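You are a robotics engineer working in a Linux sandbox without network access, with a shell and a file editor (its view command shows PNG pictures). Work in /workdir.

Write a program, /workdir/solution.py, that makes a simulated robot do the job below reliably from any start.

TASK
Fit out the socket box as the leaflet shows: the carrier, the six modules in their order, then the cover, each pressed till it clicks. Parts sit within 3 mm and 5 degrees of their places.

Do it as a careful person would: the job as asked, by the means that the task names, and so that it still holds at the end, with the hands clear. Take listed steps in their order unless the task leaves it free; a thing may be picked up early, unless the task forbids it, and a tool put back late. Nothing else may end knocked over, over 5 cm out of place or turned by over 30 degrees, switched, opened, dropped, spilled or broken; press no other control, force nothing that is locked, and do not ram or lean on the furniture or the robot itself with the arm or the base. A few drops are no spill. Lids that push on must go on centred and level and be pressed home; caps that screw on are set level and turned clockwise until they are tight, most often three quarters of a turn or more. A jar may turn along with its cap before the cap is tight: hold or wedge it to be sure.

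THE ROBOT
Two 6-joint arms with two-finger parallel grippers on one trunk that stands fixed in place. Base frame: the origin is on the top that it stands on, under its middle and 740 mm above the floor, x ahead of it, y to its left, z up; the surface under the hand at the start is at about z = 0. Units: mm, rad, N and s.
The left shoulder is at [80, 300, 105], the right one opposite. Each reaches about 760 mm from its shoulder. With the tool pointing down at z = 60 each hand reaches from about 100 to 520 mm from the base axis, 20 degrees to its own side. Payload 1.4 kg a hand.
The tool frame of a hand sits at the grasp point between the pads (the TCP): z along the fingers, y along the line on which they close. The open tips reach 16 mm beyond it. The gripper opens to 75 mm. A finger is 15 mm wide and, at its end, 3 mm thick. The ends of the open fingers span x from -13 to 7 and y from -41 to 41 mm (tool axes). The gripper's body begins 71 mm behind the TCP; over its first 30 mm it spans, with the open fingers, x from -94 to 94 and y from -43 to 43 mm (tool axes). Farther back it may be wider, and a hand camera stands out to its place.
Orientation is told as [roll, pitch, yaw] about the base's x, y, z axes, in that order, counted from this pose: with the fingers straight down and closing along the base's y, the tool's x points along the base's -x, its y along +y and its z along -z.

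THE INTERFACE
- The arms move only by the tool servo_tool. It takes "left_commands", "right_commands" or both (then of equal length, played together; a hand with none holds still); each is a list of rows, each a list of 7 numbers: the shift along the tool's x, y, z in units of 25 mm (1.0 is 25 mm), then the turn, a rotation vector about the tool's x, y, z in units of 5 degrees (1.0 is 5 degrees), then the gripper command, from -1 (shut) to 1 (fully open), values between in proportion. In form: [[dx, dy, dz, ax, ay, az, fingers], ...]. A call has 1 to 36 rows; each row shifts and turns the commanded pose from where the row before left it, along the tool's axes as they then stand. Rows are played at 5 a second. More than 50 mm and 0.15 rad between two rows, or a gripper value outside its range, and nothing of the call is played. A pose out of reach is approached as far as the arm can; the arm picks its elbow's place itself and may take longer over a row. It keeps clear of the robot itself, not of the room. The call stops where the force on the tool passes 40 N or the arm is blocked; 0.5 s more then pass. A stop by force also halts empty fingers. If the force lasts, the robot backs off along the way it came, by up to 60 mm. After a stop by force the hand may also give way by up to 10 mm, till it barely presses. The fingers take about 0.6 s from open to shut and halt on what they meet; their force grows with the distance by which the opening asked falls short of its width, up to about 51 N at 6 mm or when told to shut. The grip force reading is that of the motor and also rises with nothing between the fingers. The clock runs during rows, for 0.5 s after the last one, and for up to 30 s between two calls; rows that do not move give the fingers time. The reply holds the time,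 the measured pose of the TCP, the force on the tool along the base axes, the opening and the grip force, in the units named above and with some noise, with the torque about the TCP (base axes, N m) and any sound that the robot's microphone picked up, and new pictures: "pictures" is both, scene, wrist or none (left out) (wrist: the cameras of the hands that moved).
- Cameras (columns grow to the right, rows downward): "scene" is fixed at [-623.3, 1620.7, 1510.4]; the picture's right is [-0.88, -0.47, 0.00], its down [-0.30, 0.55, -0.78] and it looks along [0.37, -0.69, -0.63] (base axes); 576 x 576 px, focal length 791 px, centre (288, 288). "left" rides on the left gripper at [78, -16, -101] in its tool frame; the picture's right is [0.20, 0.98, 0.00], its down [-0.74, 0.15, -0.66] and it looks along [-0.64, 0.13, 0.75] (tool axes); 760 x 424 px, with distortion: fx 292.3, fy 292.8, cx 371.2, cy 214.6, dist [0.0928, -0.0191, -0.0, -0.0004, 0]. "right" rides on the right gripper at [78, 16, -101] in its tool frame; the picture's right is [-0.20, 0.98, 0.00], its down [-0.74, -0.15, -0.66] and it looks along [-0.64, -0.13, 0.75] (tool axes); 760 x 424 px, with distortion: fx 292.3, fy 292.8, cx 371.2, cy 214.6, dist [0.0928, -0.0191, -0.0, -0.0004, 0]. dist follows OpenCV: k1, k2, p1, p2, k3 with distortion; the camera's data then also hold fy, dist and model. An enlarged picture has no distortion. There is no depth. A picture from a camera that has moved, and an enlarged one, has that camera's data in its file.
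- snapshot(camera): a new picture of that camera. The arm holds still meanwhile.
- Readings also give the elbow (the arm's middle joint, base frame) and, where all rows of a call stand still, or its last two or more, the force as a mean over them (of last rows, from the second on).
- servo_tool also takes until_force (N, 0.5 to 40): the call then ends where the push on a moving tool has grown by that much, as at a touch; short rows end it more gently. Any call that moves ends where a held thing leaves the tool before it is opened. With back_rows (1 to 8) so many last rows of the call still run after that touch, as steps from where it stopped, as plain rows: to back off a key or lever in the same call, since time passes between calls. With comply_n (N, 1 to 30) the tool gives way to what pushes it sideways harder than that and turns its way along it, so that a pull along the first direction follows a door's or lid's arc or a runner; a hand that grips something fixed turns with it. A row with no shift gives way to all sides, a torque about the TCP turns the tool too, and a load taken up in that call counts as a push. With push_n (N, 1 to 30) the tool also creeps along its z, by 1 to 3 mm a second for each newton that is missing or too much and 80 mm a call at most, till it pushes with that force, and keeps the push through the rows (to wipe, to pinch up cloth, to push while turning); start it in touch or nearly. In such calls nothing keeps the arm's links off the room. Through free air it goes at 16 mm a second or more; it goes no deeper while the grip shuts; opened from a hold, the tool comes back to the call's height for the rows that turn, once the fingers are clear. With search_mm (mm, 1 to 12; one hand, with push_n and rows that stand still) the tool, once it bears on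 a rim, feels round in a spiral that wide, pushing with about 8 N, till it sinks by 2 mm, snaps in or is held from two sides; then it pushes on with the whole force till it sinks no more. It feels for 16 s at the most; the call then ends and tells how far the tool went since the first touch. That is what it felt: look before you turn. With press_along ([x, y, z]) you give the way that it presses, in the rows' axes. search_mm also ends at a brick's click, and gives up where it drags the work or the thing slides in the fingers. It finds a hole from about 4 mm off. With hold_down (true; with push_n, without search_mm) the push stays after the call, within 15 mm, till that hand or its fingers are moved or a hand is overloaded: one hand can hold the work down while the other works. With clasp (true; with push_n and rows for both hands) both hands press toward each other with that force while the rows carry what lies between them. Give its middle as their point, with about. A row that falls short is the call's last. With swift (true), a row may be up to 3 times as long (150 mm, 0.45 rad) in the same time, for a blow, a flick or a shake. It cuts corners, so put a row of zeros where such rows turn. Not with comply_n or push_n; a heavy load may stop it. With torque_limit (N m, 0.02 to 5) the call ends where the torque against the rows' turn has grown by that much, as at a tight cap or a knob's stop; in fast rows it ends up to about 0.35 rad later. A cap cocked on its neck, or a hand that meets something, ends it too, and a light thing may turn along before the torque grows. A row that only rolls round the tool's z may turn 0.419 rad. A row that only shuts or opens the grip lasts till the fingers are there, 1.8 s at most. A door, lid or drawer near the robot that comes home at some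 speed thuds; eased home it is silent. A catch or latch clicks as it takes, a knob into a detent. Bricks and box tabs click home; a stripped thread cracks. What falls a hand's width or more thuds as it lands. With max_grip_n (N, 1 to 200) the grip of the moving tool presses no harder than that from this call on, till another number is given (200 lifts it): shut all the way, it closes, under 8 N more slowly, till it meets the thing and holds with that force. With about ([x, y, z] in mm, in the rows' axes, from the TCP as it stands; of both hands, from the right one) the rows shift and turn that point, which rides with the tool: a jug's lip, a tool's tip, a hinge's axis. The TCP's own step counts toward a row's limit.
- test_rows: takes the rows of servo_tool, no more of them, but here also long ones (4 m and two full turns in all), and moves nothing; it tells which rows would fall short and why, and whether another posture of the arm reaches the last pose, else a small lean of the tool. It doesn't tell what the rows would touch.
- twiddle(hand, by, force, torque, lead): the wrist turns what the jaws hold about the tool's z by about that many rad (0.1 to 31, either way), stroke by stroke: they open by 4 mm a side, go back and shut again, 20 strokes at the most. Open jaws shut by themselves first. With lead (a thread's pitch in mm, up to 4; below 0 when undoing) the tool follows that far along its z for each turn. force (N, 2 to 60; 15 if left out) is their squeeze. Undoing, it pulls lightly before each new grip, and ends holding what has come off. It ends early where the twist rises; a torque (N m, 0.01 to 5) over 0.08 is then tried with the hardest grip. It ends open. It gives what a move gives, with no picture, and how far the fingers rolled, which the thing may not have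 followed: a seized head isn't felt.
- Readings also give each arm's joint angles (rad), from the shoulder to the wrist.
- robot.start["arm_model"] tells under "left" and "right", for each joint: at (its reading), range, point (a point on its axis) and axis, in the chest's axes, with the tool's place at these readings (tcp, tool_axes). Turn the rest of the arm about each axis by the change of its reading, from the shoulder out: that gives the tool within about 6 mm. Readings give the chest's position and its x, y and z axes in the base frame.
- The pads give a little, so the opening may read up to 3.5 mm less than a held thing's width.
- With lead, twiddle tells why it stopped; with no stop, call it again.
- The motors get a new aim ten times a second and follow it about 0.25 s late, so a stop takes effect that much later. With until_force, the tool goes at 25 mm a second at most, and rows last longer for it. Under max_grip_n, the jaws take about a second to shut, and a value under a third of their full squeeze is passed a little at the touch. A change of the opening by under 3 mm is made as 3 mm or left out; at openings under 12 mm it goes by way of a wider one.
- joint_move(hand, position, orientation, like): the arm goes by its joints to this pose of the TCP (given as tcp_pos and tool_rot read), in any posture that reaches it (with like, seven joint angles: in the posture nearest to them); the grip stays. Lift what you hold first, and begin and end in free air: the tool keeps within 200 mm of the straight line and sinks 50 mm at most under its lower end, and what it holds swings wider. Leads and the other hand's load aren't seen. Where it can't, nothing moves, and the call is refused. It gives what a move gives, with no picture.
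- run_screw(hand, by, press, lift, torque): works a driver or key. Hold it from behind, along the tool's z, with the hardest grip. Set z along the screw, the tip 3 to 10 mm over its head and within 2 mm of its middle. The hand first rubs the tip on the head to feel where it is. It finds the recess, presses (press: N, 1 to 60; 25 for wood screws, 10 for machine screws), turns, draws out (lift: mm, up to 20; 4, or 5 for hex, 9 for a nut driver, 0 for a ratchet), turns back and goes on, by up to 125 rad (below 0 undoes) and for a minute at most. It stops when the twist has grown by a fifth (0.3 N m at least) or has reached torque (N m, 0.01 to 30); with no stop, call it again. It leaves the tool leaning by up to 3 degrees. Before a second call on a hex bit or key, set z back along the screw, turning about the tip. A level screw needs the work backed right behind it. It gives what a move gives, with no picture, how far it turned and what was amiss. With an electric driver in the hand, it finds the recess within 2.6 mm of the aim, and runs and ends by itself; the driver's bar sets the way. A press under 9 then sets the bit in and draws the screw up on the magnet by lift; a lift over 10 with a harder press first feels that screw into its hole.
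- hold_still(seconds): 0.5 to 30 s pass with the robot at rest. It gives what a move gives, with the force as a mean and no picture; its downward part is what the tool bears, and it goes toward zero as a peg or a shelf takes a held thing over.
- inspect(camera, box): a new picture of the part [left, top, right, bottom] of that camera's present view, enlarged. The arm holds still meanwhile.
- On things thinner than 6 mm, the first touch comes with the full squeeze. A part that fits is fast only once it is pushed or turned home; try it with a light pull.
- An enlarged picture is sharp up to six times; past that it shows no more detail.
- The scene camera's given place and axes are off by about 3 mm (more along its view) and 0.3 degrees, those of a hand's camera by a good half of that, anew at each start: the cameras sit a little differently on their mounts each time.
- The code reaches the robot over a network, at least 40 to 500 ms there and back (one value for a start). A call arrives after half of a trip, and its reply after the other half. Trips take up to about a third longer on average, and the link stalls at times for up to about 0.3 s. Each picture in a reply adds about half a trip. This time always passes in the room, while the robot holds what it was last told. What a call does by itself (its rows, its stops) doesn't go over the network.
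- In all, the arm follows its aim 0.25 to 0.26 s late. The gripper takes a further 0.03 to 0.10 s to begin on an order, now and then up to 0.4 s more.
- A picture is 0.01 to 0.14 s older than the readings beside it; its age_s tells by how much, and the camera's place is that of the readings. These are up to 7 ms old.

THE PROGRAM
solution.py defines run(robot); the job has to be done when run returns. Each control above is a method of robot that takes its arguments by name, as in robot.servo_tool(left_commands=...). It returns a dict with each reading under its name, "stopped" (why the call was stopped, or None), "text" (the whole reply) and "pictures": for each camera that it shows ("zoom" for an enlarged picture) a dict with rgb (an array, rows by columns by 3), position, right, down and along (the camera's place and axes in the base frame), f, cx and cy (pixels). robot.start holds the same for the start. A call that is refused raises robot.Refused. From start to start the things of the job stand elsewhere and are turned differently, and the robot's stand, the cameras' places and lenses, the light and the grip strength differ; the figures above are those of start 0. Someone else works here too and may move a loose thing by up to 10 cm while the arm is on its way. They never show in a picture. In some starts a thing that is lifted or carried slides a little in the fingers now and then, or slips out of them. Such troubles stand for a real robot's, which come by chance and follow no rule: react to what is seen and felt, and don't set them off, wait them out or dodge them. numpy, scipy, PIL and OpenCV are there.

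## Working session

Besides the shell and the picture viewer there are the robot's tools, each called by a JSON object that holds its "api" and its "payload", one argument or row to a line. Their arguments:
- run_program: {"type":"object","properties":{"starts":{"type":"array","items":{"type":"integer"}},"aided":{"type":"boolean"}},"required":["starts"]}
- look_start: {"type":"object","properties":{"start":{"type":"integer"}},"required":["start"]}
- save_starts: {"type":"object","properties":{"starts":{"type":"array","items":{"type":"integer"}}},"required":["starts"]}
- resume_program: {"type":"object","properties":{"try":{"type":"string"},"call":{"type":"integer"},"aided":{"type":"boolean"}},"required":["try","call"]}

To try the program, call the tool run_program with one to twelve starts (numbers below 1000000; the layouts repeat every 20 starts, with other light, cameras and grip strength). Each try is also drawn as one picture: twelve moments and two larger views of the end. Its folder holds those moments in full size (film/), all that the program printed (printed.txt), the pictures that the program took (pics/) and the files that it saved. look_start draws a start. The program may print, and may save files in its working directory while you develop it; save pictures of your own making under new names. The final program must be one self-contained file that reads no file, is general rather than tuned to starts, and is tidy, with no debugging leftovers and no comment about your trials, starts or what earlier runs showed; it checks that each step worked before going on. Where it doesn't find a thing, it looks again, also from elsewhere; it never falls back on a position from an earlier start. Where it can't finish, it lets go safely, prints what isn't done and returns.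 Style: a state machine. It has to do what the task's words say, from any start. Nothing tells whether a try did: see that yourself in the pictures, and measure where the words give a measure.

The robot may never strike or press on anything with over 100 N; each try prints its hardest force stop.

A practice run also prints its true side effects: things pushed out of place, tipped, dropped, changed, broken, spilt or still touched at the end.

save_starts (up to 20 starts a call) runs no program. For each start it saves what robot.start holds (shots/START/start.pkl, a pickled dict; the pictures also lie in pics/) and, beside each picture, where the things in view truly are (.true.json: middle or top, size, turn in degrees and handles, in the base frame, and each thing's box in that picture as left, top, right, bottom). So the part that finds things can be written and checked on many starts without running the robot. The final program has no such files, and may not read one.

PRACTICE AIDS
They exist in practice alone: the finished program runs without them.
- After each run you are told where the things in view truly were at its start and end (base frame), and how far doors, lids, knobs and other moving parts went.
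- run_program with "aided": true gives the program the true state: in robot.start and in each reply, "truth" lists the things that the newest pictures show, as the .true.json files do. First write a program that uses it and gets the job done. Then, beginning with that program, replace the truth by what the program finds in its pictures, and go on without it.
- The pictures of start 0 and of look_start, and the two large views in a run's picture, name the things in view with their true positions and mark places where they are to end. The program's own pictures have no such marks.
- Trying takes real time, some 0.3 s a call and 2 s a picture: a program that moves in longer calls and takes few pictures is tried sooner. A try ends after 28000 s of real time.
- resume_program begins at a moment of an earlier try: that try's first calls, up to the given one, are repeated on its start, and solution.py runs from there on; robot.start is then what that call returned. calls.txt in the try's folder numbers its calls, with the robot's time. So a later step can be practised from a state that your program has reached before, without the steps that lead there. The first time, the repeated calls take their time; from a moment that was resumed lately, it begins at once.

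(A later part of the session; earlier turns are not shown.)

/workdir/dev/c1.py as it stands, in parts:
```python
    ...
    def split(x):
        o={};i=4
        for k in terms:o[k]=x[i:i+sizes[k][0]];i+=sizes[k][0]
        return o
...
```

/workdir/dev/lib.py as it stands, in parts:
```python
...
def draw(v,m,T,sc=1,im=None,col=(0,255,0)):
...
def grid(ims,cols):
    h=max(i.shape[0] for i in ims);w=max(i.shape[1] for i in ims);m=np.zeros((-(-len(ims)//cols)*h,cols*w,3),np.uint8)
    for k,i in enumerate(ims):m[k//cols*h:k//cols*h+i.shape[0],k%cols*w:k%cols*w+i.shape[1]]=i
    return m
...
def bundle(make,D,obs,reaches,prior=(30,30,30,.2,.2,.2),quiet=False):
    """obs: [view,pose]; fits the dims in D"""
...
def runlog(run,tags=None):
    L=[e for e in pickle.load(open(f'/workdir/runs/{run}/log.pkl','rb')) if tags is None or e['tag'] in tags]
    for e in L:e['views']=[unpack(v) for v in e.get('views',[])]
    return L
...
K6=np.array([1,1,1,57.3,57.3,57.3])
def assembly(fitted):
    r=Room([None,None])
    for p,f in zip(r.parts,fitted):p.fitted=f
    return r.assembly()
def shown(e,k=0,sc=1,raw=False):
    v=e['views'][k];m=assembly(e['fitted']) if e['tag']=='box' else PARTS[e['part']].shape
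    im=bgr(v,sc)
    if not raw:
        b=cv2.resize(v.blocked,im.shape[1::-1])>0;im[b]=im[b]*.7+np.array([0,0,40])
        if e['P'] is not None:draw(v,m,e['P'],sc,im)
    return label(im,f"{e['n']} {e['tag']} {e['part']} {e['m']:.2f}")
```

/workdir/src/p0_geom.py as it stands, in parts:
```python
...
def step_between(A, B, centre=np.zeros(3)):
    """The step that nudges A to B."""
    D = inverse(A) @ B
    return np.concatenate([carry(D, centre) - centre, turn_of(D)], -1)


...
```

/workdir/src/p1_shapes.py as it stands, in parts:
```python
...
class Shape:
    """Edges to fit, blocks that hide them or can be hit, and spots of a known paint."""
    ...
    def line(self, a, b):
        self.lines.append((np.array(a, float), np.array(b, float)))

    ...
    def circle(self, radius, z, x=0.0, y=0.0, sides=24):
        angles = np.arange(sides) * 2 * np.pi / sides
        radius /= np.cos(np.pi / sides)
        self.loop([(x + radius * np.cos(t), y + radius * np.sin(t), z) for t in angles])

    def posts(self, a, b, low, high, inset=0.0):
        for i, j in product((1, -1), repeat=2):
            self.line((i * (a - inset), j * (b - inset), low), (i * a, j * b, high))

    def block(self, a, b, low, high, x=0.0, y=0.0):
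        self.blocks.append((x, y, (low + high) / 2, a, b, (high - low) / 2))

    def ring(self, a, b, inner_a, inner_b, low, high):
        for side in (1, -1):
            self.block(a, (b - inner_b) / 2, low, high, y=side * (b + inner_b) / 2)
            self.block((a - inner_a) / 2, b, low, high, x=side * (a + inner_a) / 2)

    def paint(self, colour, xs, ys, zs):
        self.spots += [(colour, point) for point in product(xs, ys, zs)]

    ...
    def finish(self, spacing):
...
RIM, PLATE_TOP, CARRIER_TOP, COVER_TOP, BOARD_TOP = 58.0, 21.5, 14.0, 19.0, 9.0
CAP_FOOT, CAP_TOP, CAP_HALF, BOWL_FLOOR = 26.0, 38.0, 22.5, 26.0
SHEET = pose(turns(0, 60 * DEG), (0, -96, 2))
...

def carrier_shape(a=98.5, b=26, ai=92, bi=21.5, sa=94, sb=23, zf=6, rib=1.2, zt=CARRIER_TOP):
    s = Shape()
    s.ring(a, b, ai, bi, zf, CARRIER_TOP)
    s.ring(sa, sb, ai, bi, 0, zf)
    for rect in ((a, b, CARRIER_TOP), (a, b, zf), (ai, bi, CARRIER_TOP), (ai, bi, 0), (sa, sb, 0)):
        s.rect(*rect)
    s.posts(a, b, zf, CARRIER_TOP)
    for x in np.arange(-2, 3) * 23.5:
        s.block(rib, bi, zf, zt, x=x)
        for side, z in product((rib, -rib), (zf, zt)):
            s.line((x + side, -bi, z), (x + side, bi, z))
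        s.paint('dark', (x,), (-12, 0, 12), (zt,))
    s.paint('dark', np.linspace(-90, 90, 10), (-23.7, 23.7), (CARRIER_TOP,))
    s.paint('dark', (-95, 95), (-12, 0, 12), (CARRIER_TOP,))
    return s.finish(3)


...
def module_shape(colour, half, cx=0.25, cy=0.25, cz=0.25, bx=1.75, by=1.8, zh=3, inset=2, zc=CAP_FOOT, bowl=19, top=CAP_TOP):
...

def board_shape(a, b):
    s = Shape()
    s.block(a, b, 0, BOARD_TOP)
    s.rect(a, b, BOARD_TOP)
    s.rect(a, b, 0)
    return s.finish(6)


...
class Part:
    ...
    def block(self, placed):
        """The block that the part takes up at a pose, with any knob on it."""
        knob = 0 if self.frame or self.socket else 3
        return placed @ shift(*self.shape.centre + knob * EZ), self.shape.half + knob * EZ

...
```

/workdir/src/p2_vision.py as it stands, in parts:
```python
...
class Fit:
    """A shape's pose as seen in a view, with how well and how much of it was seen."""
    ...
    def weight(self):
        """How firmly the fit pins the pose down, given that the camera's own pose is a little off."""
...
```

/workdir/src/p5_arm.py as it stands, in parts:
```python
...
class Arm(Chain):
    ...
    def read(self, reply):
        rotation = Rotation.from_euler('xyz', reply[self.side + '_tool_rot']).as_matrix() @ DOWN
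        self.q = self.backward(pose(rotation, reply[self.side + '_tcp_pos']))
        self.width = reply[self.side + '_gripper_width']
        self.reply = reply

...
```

View /workdir/pics/a.png

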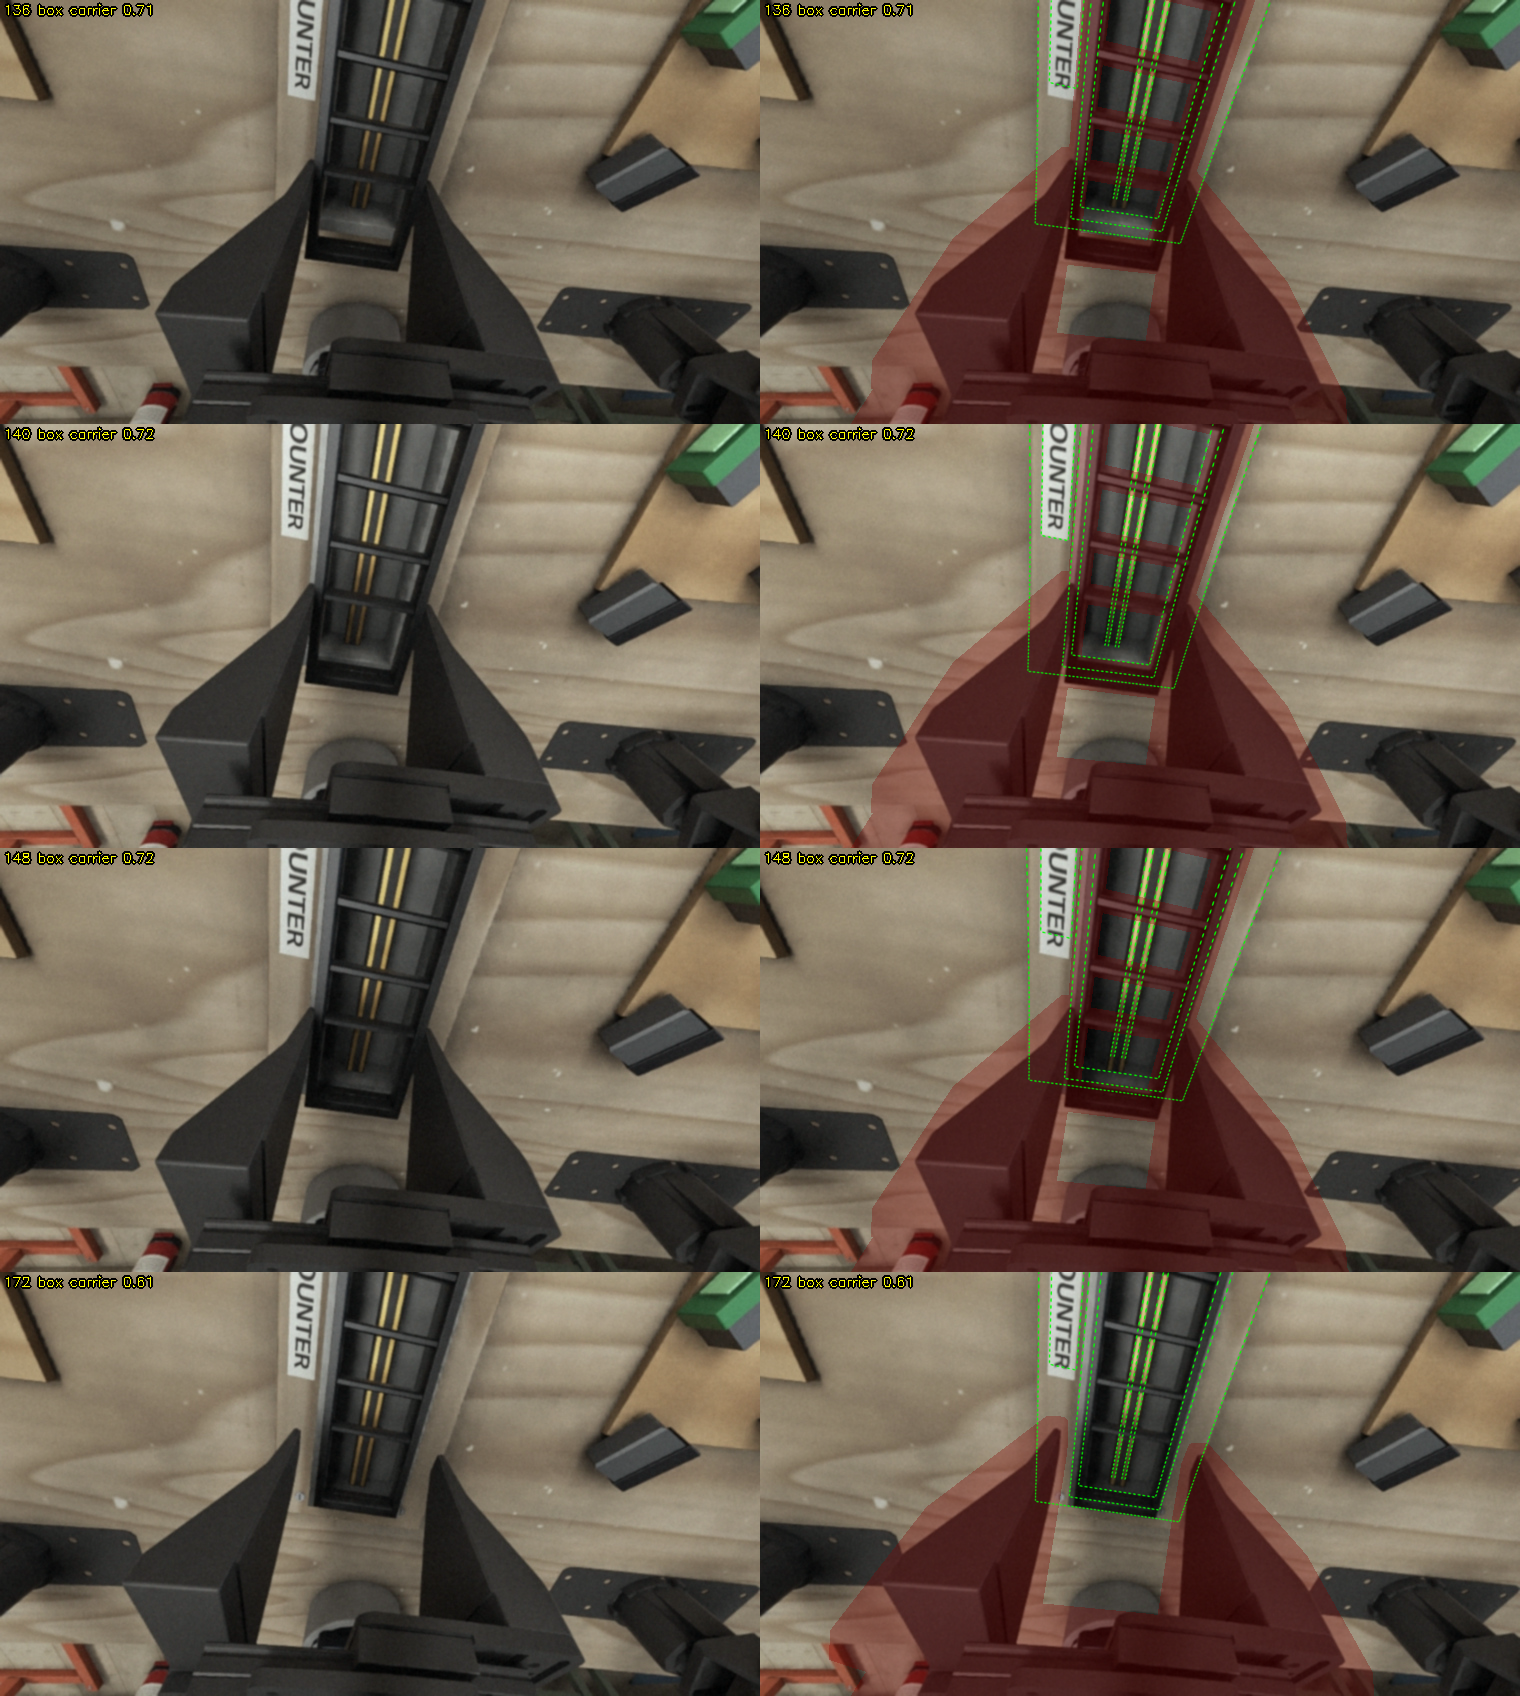

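```bash
cd /workdir && cat > dev/v1.py <<'E'
exec(open('/workdir/dev/lib.py').read())
L=runlog('015_start2',['study'])
def crop(im):return im[:,150:610]
cv2.imwrite('/workdir/pics/a.png',grid([crop(shown(e,k)) for e in L[2:] for k in (0,1)],4))
E
python3 dev/v1.py
```

```text
(no output)
```

View /workdir/pics/a.png

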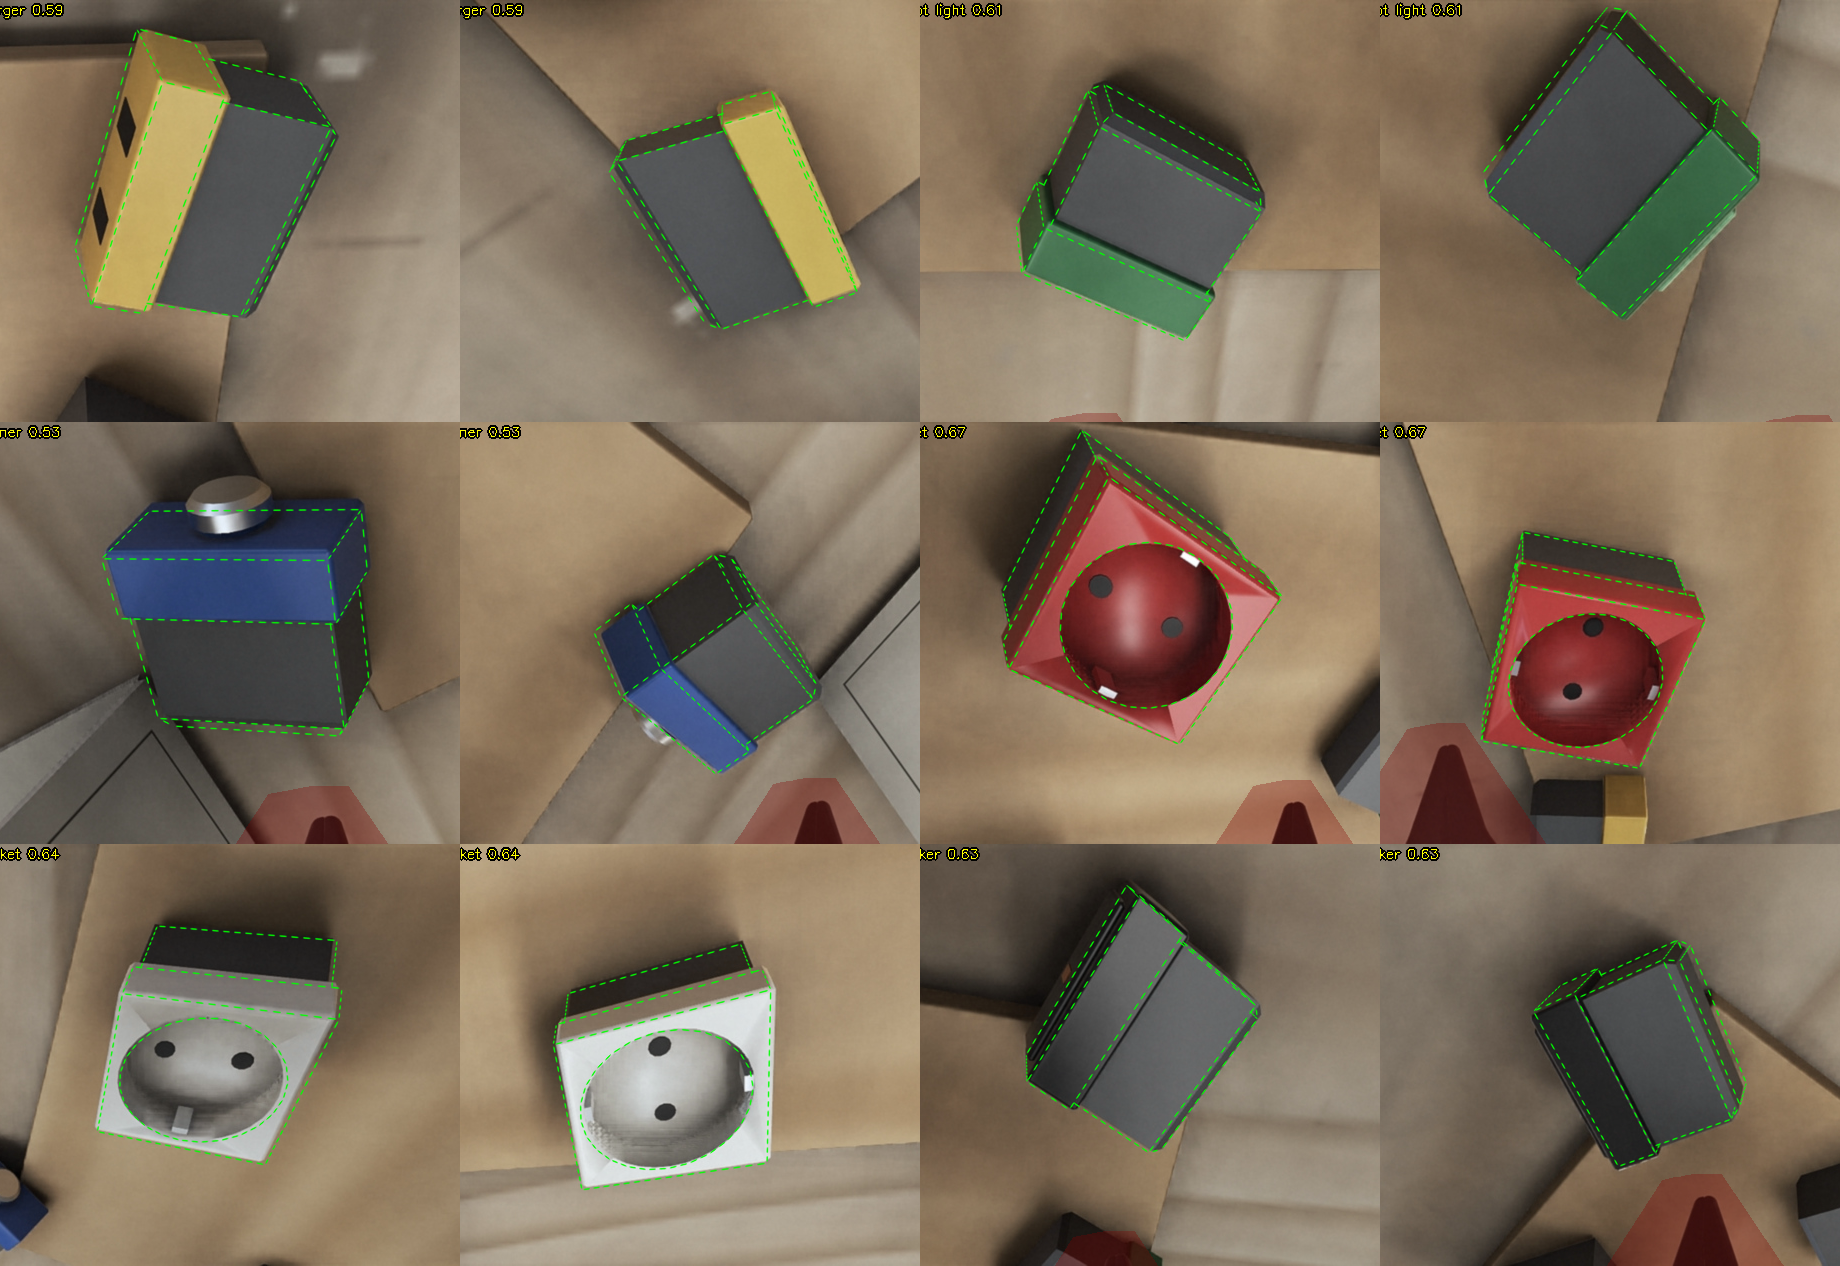

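```bash
cd /workdir && cat > dev/v2.py <<'E'
exec(open('/workdir/dev/lib.py').read())
L=[e for r in('015_start1','015_start2') for e in runlog(r,['study','watch','hold']) if e['m']>.45]
def obs(f):return [[v,e['P']] for e in L if f(e['part']) for v in e['views']]
o=obs(lambda n:n.split()[0] in('yellow','green','blue','black'));print(len(o))
D=bundle(lambda **k:module_shape('red',11.25,**k),dict(cx=.25,cz=.25,bx=1.75,by=1.8,zh=3,inset=2,zc=26),o,[1.5,1,.7,.5,.5,.4])
o=obs(lambda n:'socket' in n);print(len(o))
D=bundle(lambda **k:module_shape('red',22.5,**k),dict(cx=.25,cz=.25,bx=1.75,by=1.8,zc=26,bowl=19),o,[1.5,1,.7,.5,.5,.4])
o=obs(lambda n:'carrier' in n);print(len(o))
D=bundle(carrier_shape,dict(b=26,ai=92,bi=21.5,sa=94,sb=23,zf=6,rib=1.2,zt=14),o,[1.5,1,.7,.5,.5,.4])
ims=[draw(v,carrier_shape(**D),P) for v,P in o]
o=obs(lambda n:'cover' in n);print(len(o))
D=bundle(cover_shape,dict(b=30,ai=93.5,bi=23.3,zf=11),o,[1.5,1,.7,.5,.5,.4])
cv2.imwrite('/workdir/pics/a.png',grid([cv2.convertScaleAbs(i,None,1.6) for i in ims[:2]+ims[5:9]],2))
E
python3 dev/v2.py
```

```text
16
cx=0.16(0.04) cz=0.29(0.07) bx=1.72(0.06) by=1.91(0.04) zh=2.28(0.04) inset=1.52(0.07) zc=24.57(0.05) scores [0.67 0.69 0.75 0.78]
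11
cx=0.29(0.03) cz=0.59(0.07) bx=1.84(0.06) by=2.18(0.04) zc=24.93(0.10) bowl=18.70(0.03) scores [0.71 0.73 0.75 0.82]
14
b=25.83(0.02) ai=92.16(0.04) bi=21.53(0.02) sa=94.00(1.83) sb=23.00(1.83) zf=5.19(0.08) rib=1.06(0.01) zt=14.70(0.08) scores [0.66 0.68 0.72 0.74]
4
b=29.99(0.02) ai=93.64(0.04) bi=23.42(0.02) zf=10.97(0.07) scores [0.72 0.72 0.75 0.82]
```

View /workdir/pics/a.png

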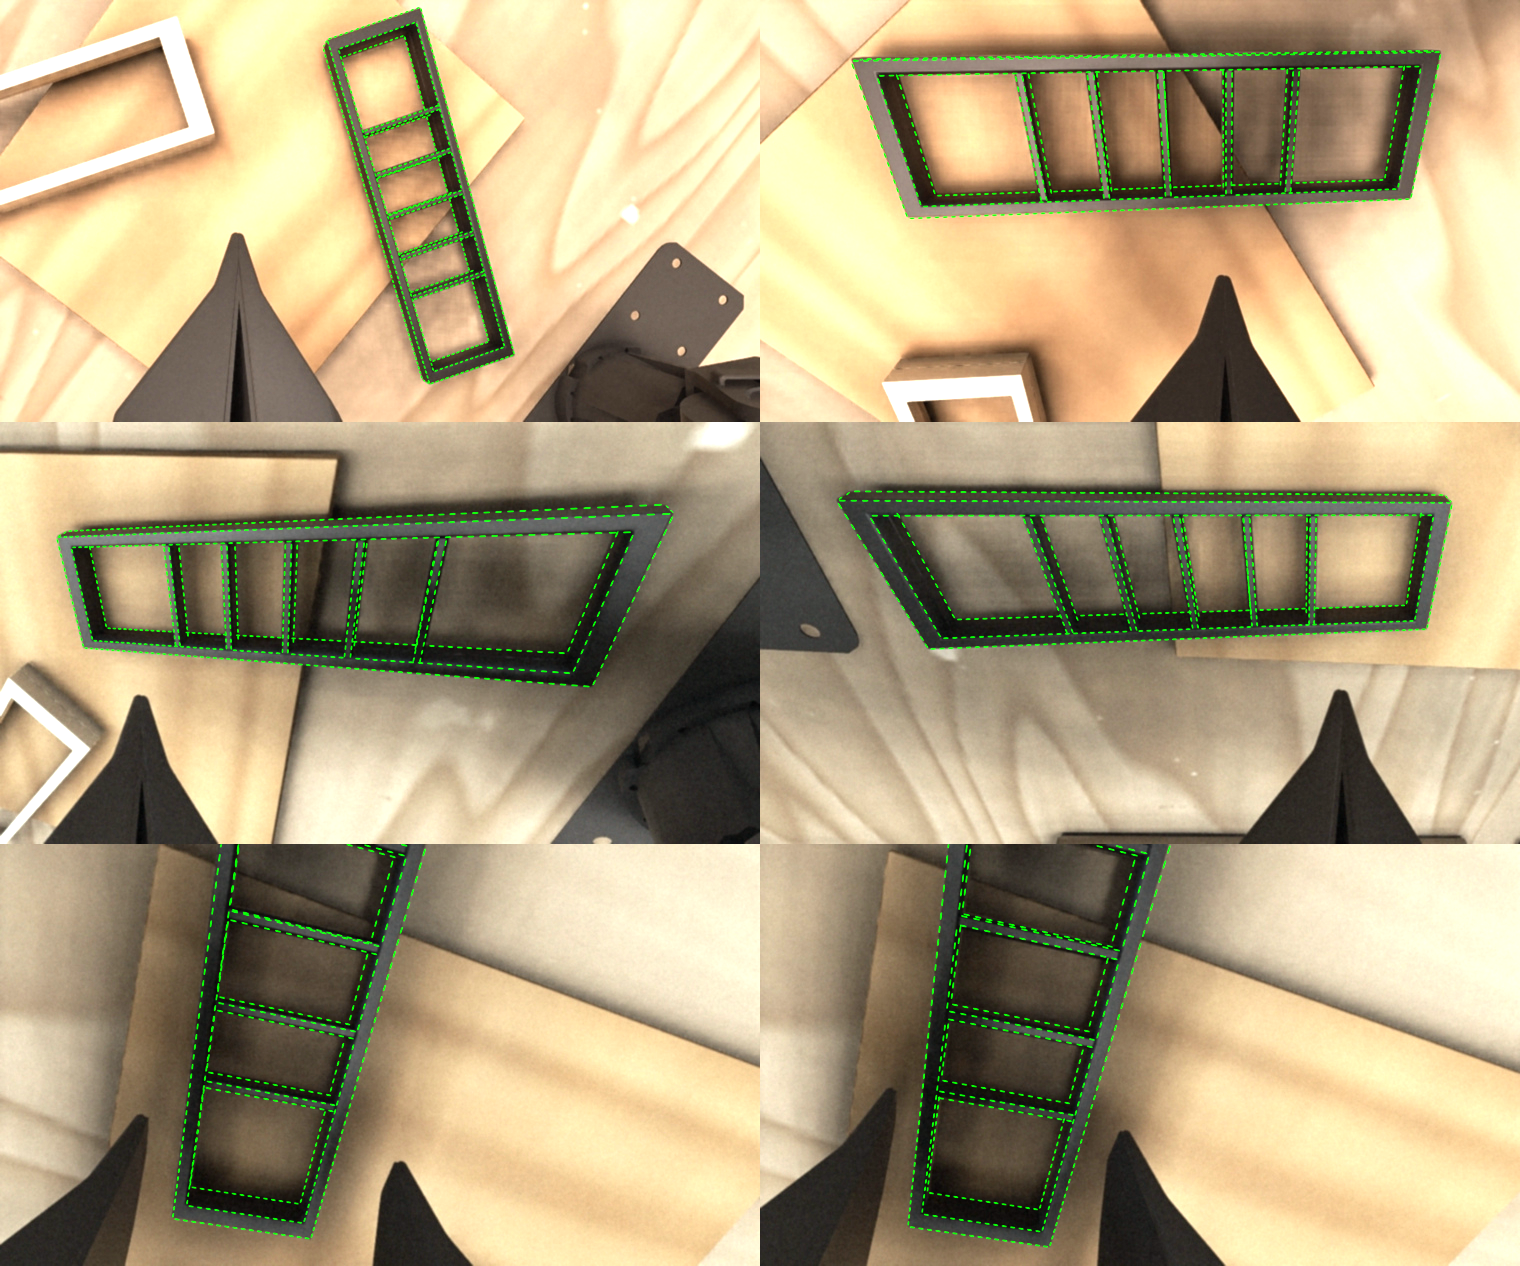

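```bash
cd /workdir && python3 - <<'E'
import re
s=open('src/p1_shapes.py').read()
a=s.index('def carrier_shape');b=s.index('def board_shape')
s=s[:a]+'''def carrier_shape():
    s, flange = Shape(), 5.7
    s.ring(98.5, 25.9, 92.1, 21.5, flange, CARRIER_TOP)
    s.ring(94, 23, 92.1, 21.5, 0, flange)
    for rect in ((98.5, 25.9, CARRIER_TOP), (98.5, 25.9, flange), (92.1, 21.5, CARRIER_TOP), (92.1, 21.5, 0), (94, 23, 0)):
        s.rect(*rect)
    s.posts(98.5, 25.9, flange, CARRIER_TOP)
    for x in np.arange(-2, 3) * 23.5:
        s.block(1.05, 21.5, flange, CARRIER_TOP, x=x)
        for side, z in product((1.05, -1.05), (flange, CARRIER_TOP)):
            s.line((x + side, -21.5, z), (x + side, 21.5, z))
        s.paint('dark', (x,), (-12, 0, 12), (CARRIER_TOP,))
    s.paint('dark', np.linspace(-90, 90, 10), (-23.7, 23.7), (CARRIER_TOP,))
    s.paint('dark', (-95, 95), (-12, 0, 12), (CARRIER_TOP,))
    return s.finish(3)


def cover_shape():
    s = Shape()
    s.ring(105, 30, 93.6, 23.4, 11, COVER_TOP)
    s.ring(105, 30, 100, 27, 0, 11)
    for rect in ((105, 30, COVER_TOP), (105, 30, 0), (93.6, 23.4, COVER_TOP), (93.6, 23.4, 11), (100, 27, 0)):
        s.rect(*rect)
    s.posts(105, 30, 0, COVER_TOP)
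    s.paint('white', np.linspace(-95, 95, 10), (-26.5, 26.5), (COVER_TOP,))
    s.paint('white', (-99, 99), (-14, 0, 14), (COVER_TOP,))
    return s.finish(3)


def module_shape(colour, half):
    """A coloured cap on a dark body with a bevelled foot; the wide ones are sockets with a bowl."""
    s, bevel, inset, brim = Shape(), 2.3, 1.5, CAP_TOP - 0.4
    a, b, body_a, body_b = half - 0.2, CAP_HALF - 0.25, half - 1.75, CAP_HALF - 2
    s.block(a, b, CAP_FOOT, brim)
    s.rect(a, b, CAP_FOOT)
    s.rect(a, b, brim)
    s.posts(a, b, CAP_FOOT, brim)
    s.block(body_a, body_b, bevel, CAP_FOOT)
    s.rect(body_a, body_b, bevel)
    s.posts(body_a, body_b, bevel, CAP_FOOT)
    s.block(body_a - inset, body_b - inset, 0, bevel)
    s.rect(body_a - inset, body_b - inset, 0)
    s.posts(body_a, body_b, 0, bevel, inset)
    if half == CAP_HALF:
        s.circle(18.7, CAP_TOP)
    across, along = np.array([-0.5, 0.5]) * a, (-14, 0, 14)
    s.paint(colour, (-a, a), along, (30, 34))
    s.paint(colour, across, (-b, b), (32,))
    s.paint(colour, (-0.8 * a, 0.8 * a), (-18, 18), (CAP_TOP,))
    s.paint('dark', (-body_a, body_a), along, (7, 15))
    s.paint('dark', across, (-body_b, body_b), (11,))
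    s.paint('dark', across, (-10, 10), (0,))
    return s.finish(2.5)


'''+s[b:]
s=s.replace('CAP_FOOT, CAP_TOP, CAP_HALF, BOWL_FLOOR = 26.0,','CAP_FOOT, CAP_TOP, CAP_HALF, BOWL_FLOOR = 24.8,')
open('src/p1_shapes.py','w').write(s)
E
cat > dev/v3.py <<'E'
exec(open('/workdir/dev/lib.py').read())
L=runlog('015_start2',['box'])
B=L[0]['guess'];print(L[0]['truth']['box'],L[-1]['truth']['box'])
for e in L:
    v=e['views'][0];m=assembly(e['fitted'] if e is not L[-1] else [1]+[0]*7)
    for sig in((2,2,2,.003,.003,.01),(1,1,1,.001,.001,.005)):
      for re in((2.5,1.6,1,.6),(1.5,1,.6,.4)):
        f=Fit(v,m,B,sig,re);print(e['n'],step_between(B,f.pose,np.array([0,0,58.]))*K6,f'{f.edges:.2f} {f.seen:.2f}',np.sqrt(np.diag(np.linalg.inv(f.weight())))*K6)
E
python3 dev/v3.py
```

```text
{'name': 'socket box', 'centre': [279.0, 11.0, 29.0], 'size': [280.0, 120.0, 58.0], 'yaw': 176.0, 'tilt': 0, 'foot_top_z': [0.0, 58.0]} {'name': 'socket box', 'centre': [280.0, 11.0, 29.0], 'size': [280.0, 120.0, 58.0], 'yaw': 176.0, 'tilt': 0, 'foot_top_z': [0.0, 58.0]}
136 [-0.27  1.77 -0.49  0.02  0.01 -0.12] 0.75 0.23 [1.31 0.93 1.49 0.55 1.88 0.38]
136 [ 0.08 -0.39 -1.71  0.09  0.   -0.19] 0.43 0.25 [1.27 0.95 2.17 0.76 2.41 0.4 ]
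136 [-0.27  1.75 -0.41  0.    0.   -0.11] 0.75 0.23 [1.32 0.93 1.5  0.56 1.89 0.38]
136 [-0.15 -0.47 -0.84 -0.    0.   -0.16] 0.43 0.25 [1.3  0.96 2.29 0.8  2.38 0.41]
140 [-1.34  0.99  0.56 -0.06 -0.01  0.3 ] 0.73 0.26 [1.8  0.91 1.28 0.55 2.29 0.36]
140 [-1.69  0.98  0.85 -0.12 -0.02  0.29] 0.71 0.26 [1.49 0.91 1.13 0.48 2.05 0.33]
140 [-0.84  1.01  0.28 -0.    0.    0.27] 0.73 0.26 [2.09 0.92 1.31 0.56 2.33 0.36]
140 [-1.    0.98  0.46 -0.01  0.    0.29] 0.71 0.26 [1.93 0.91 1.2  0.5  2.12 0.33]
148 [-0.62  1.1  -0.18 -0.04  0.02  0.07] 0.76 0.22 [1.37 0.9  1.53 0.6  2.6  0.41]
148 [-0.79  1.08  0.39 -0.17  0.02  0.06] 0.72 0.23 [1.21 0.88 1.23 0.49 2.24 0.36]
148 [-0.58  1.08 -0.16 -0.01  0.    0.06] 0.76 0.22 [1.38 0.9  1.53 0.61 2.6  0.42]
148 [-0.62  1.09 -0.08 -0.01  0.    0.05] 0.72 0.23 [1.22 0.89 1.39 0.52 2.28 0.36]
172 [-1.01  1.16  1.53 -0.12  0.21  0.1 ] 0.66 0.56 [0.93 0.9  0.98 0.4  0.44 0.25]
172 [-0.95  1.14  1.41 -0.12  0.23  0.11] 0.62 0.56 [0.92 0.89 0.92 0.36 0.39 0.23]
172 [-0.98  1.14  1.24 -0.03  0.03  0.1 ] 0.66 0.56 [0.93 0.9  0.99 0.41 0.45 0.25]
172 [-0.94  1.13  1.18 -0.03  0.04  0.11] 0.61 0.56 [0.92 0.89 0.94 0.37 0.41 0.23]
```

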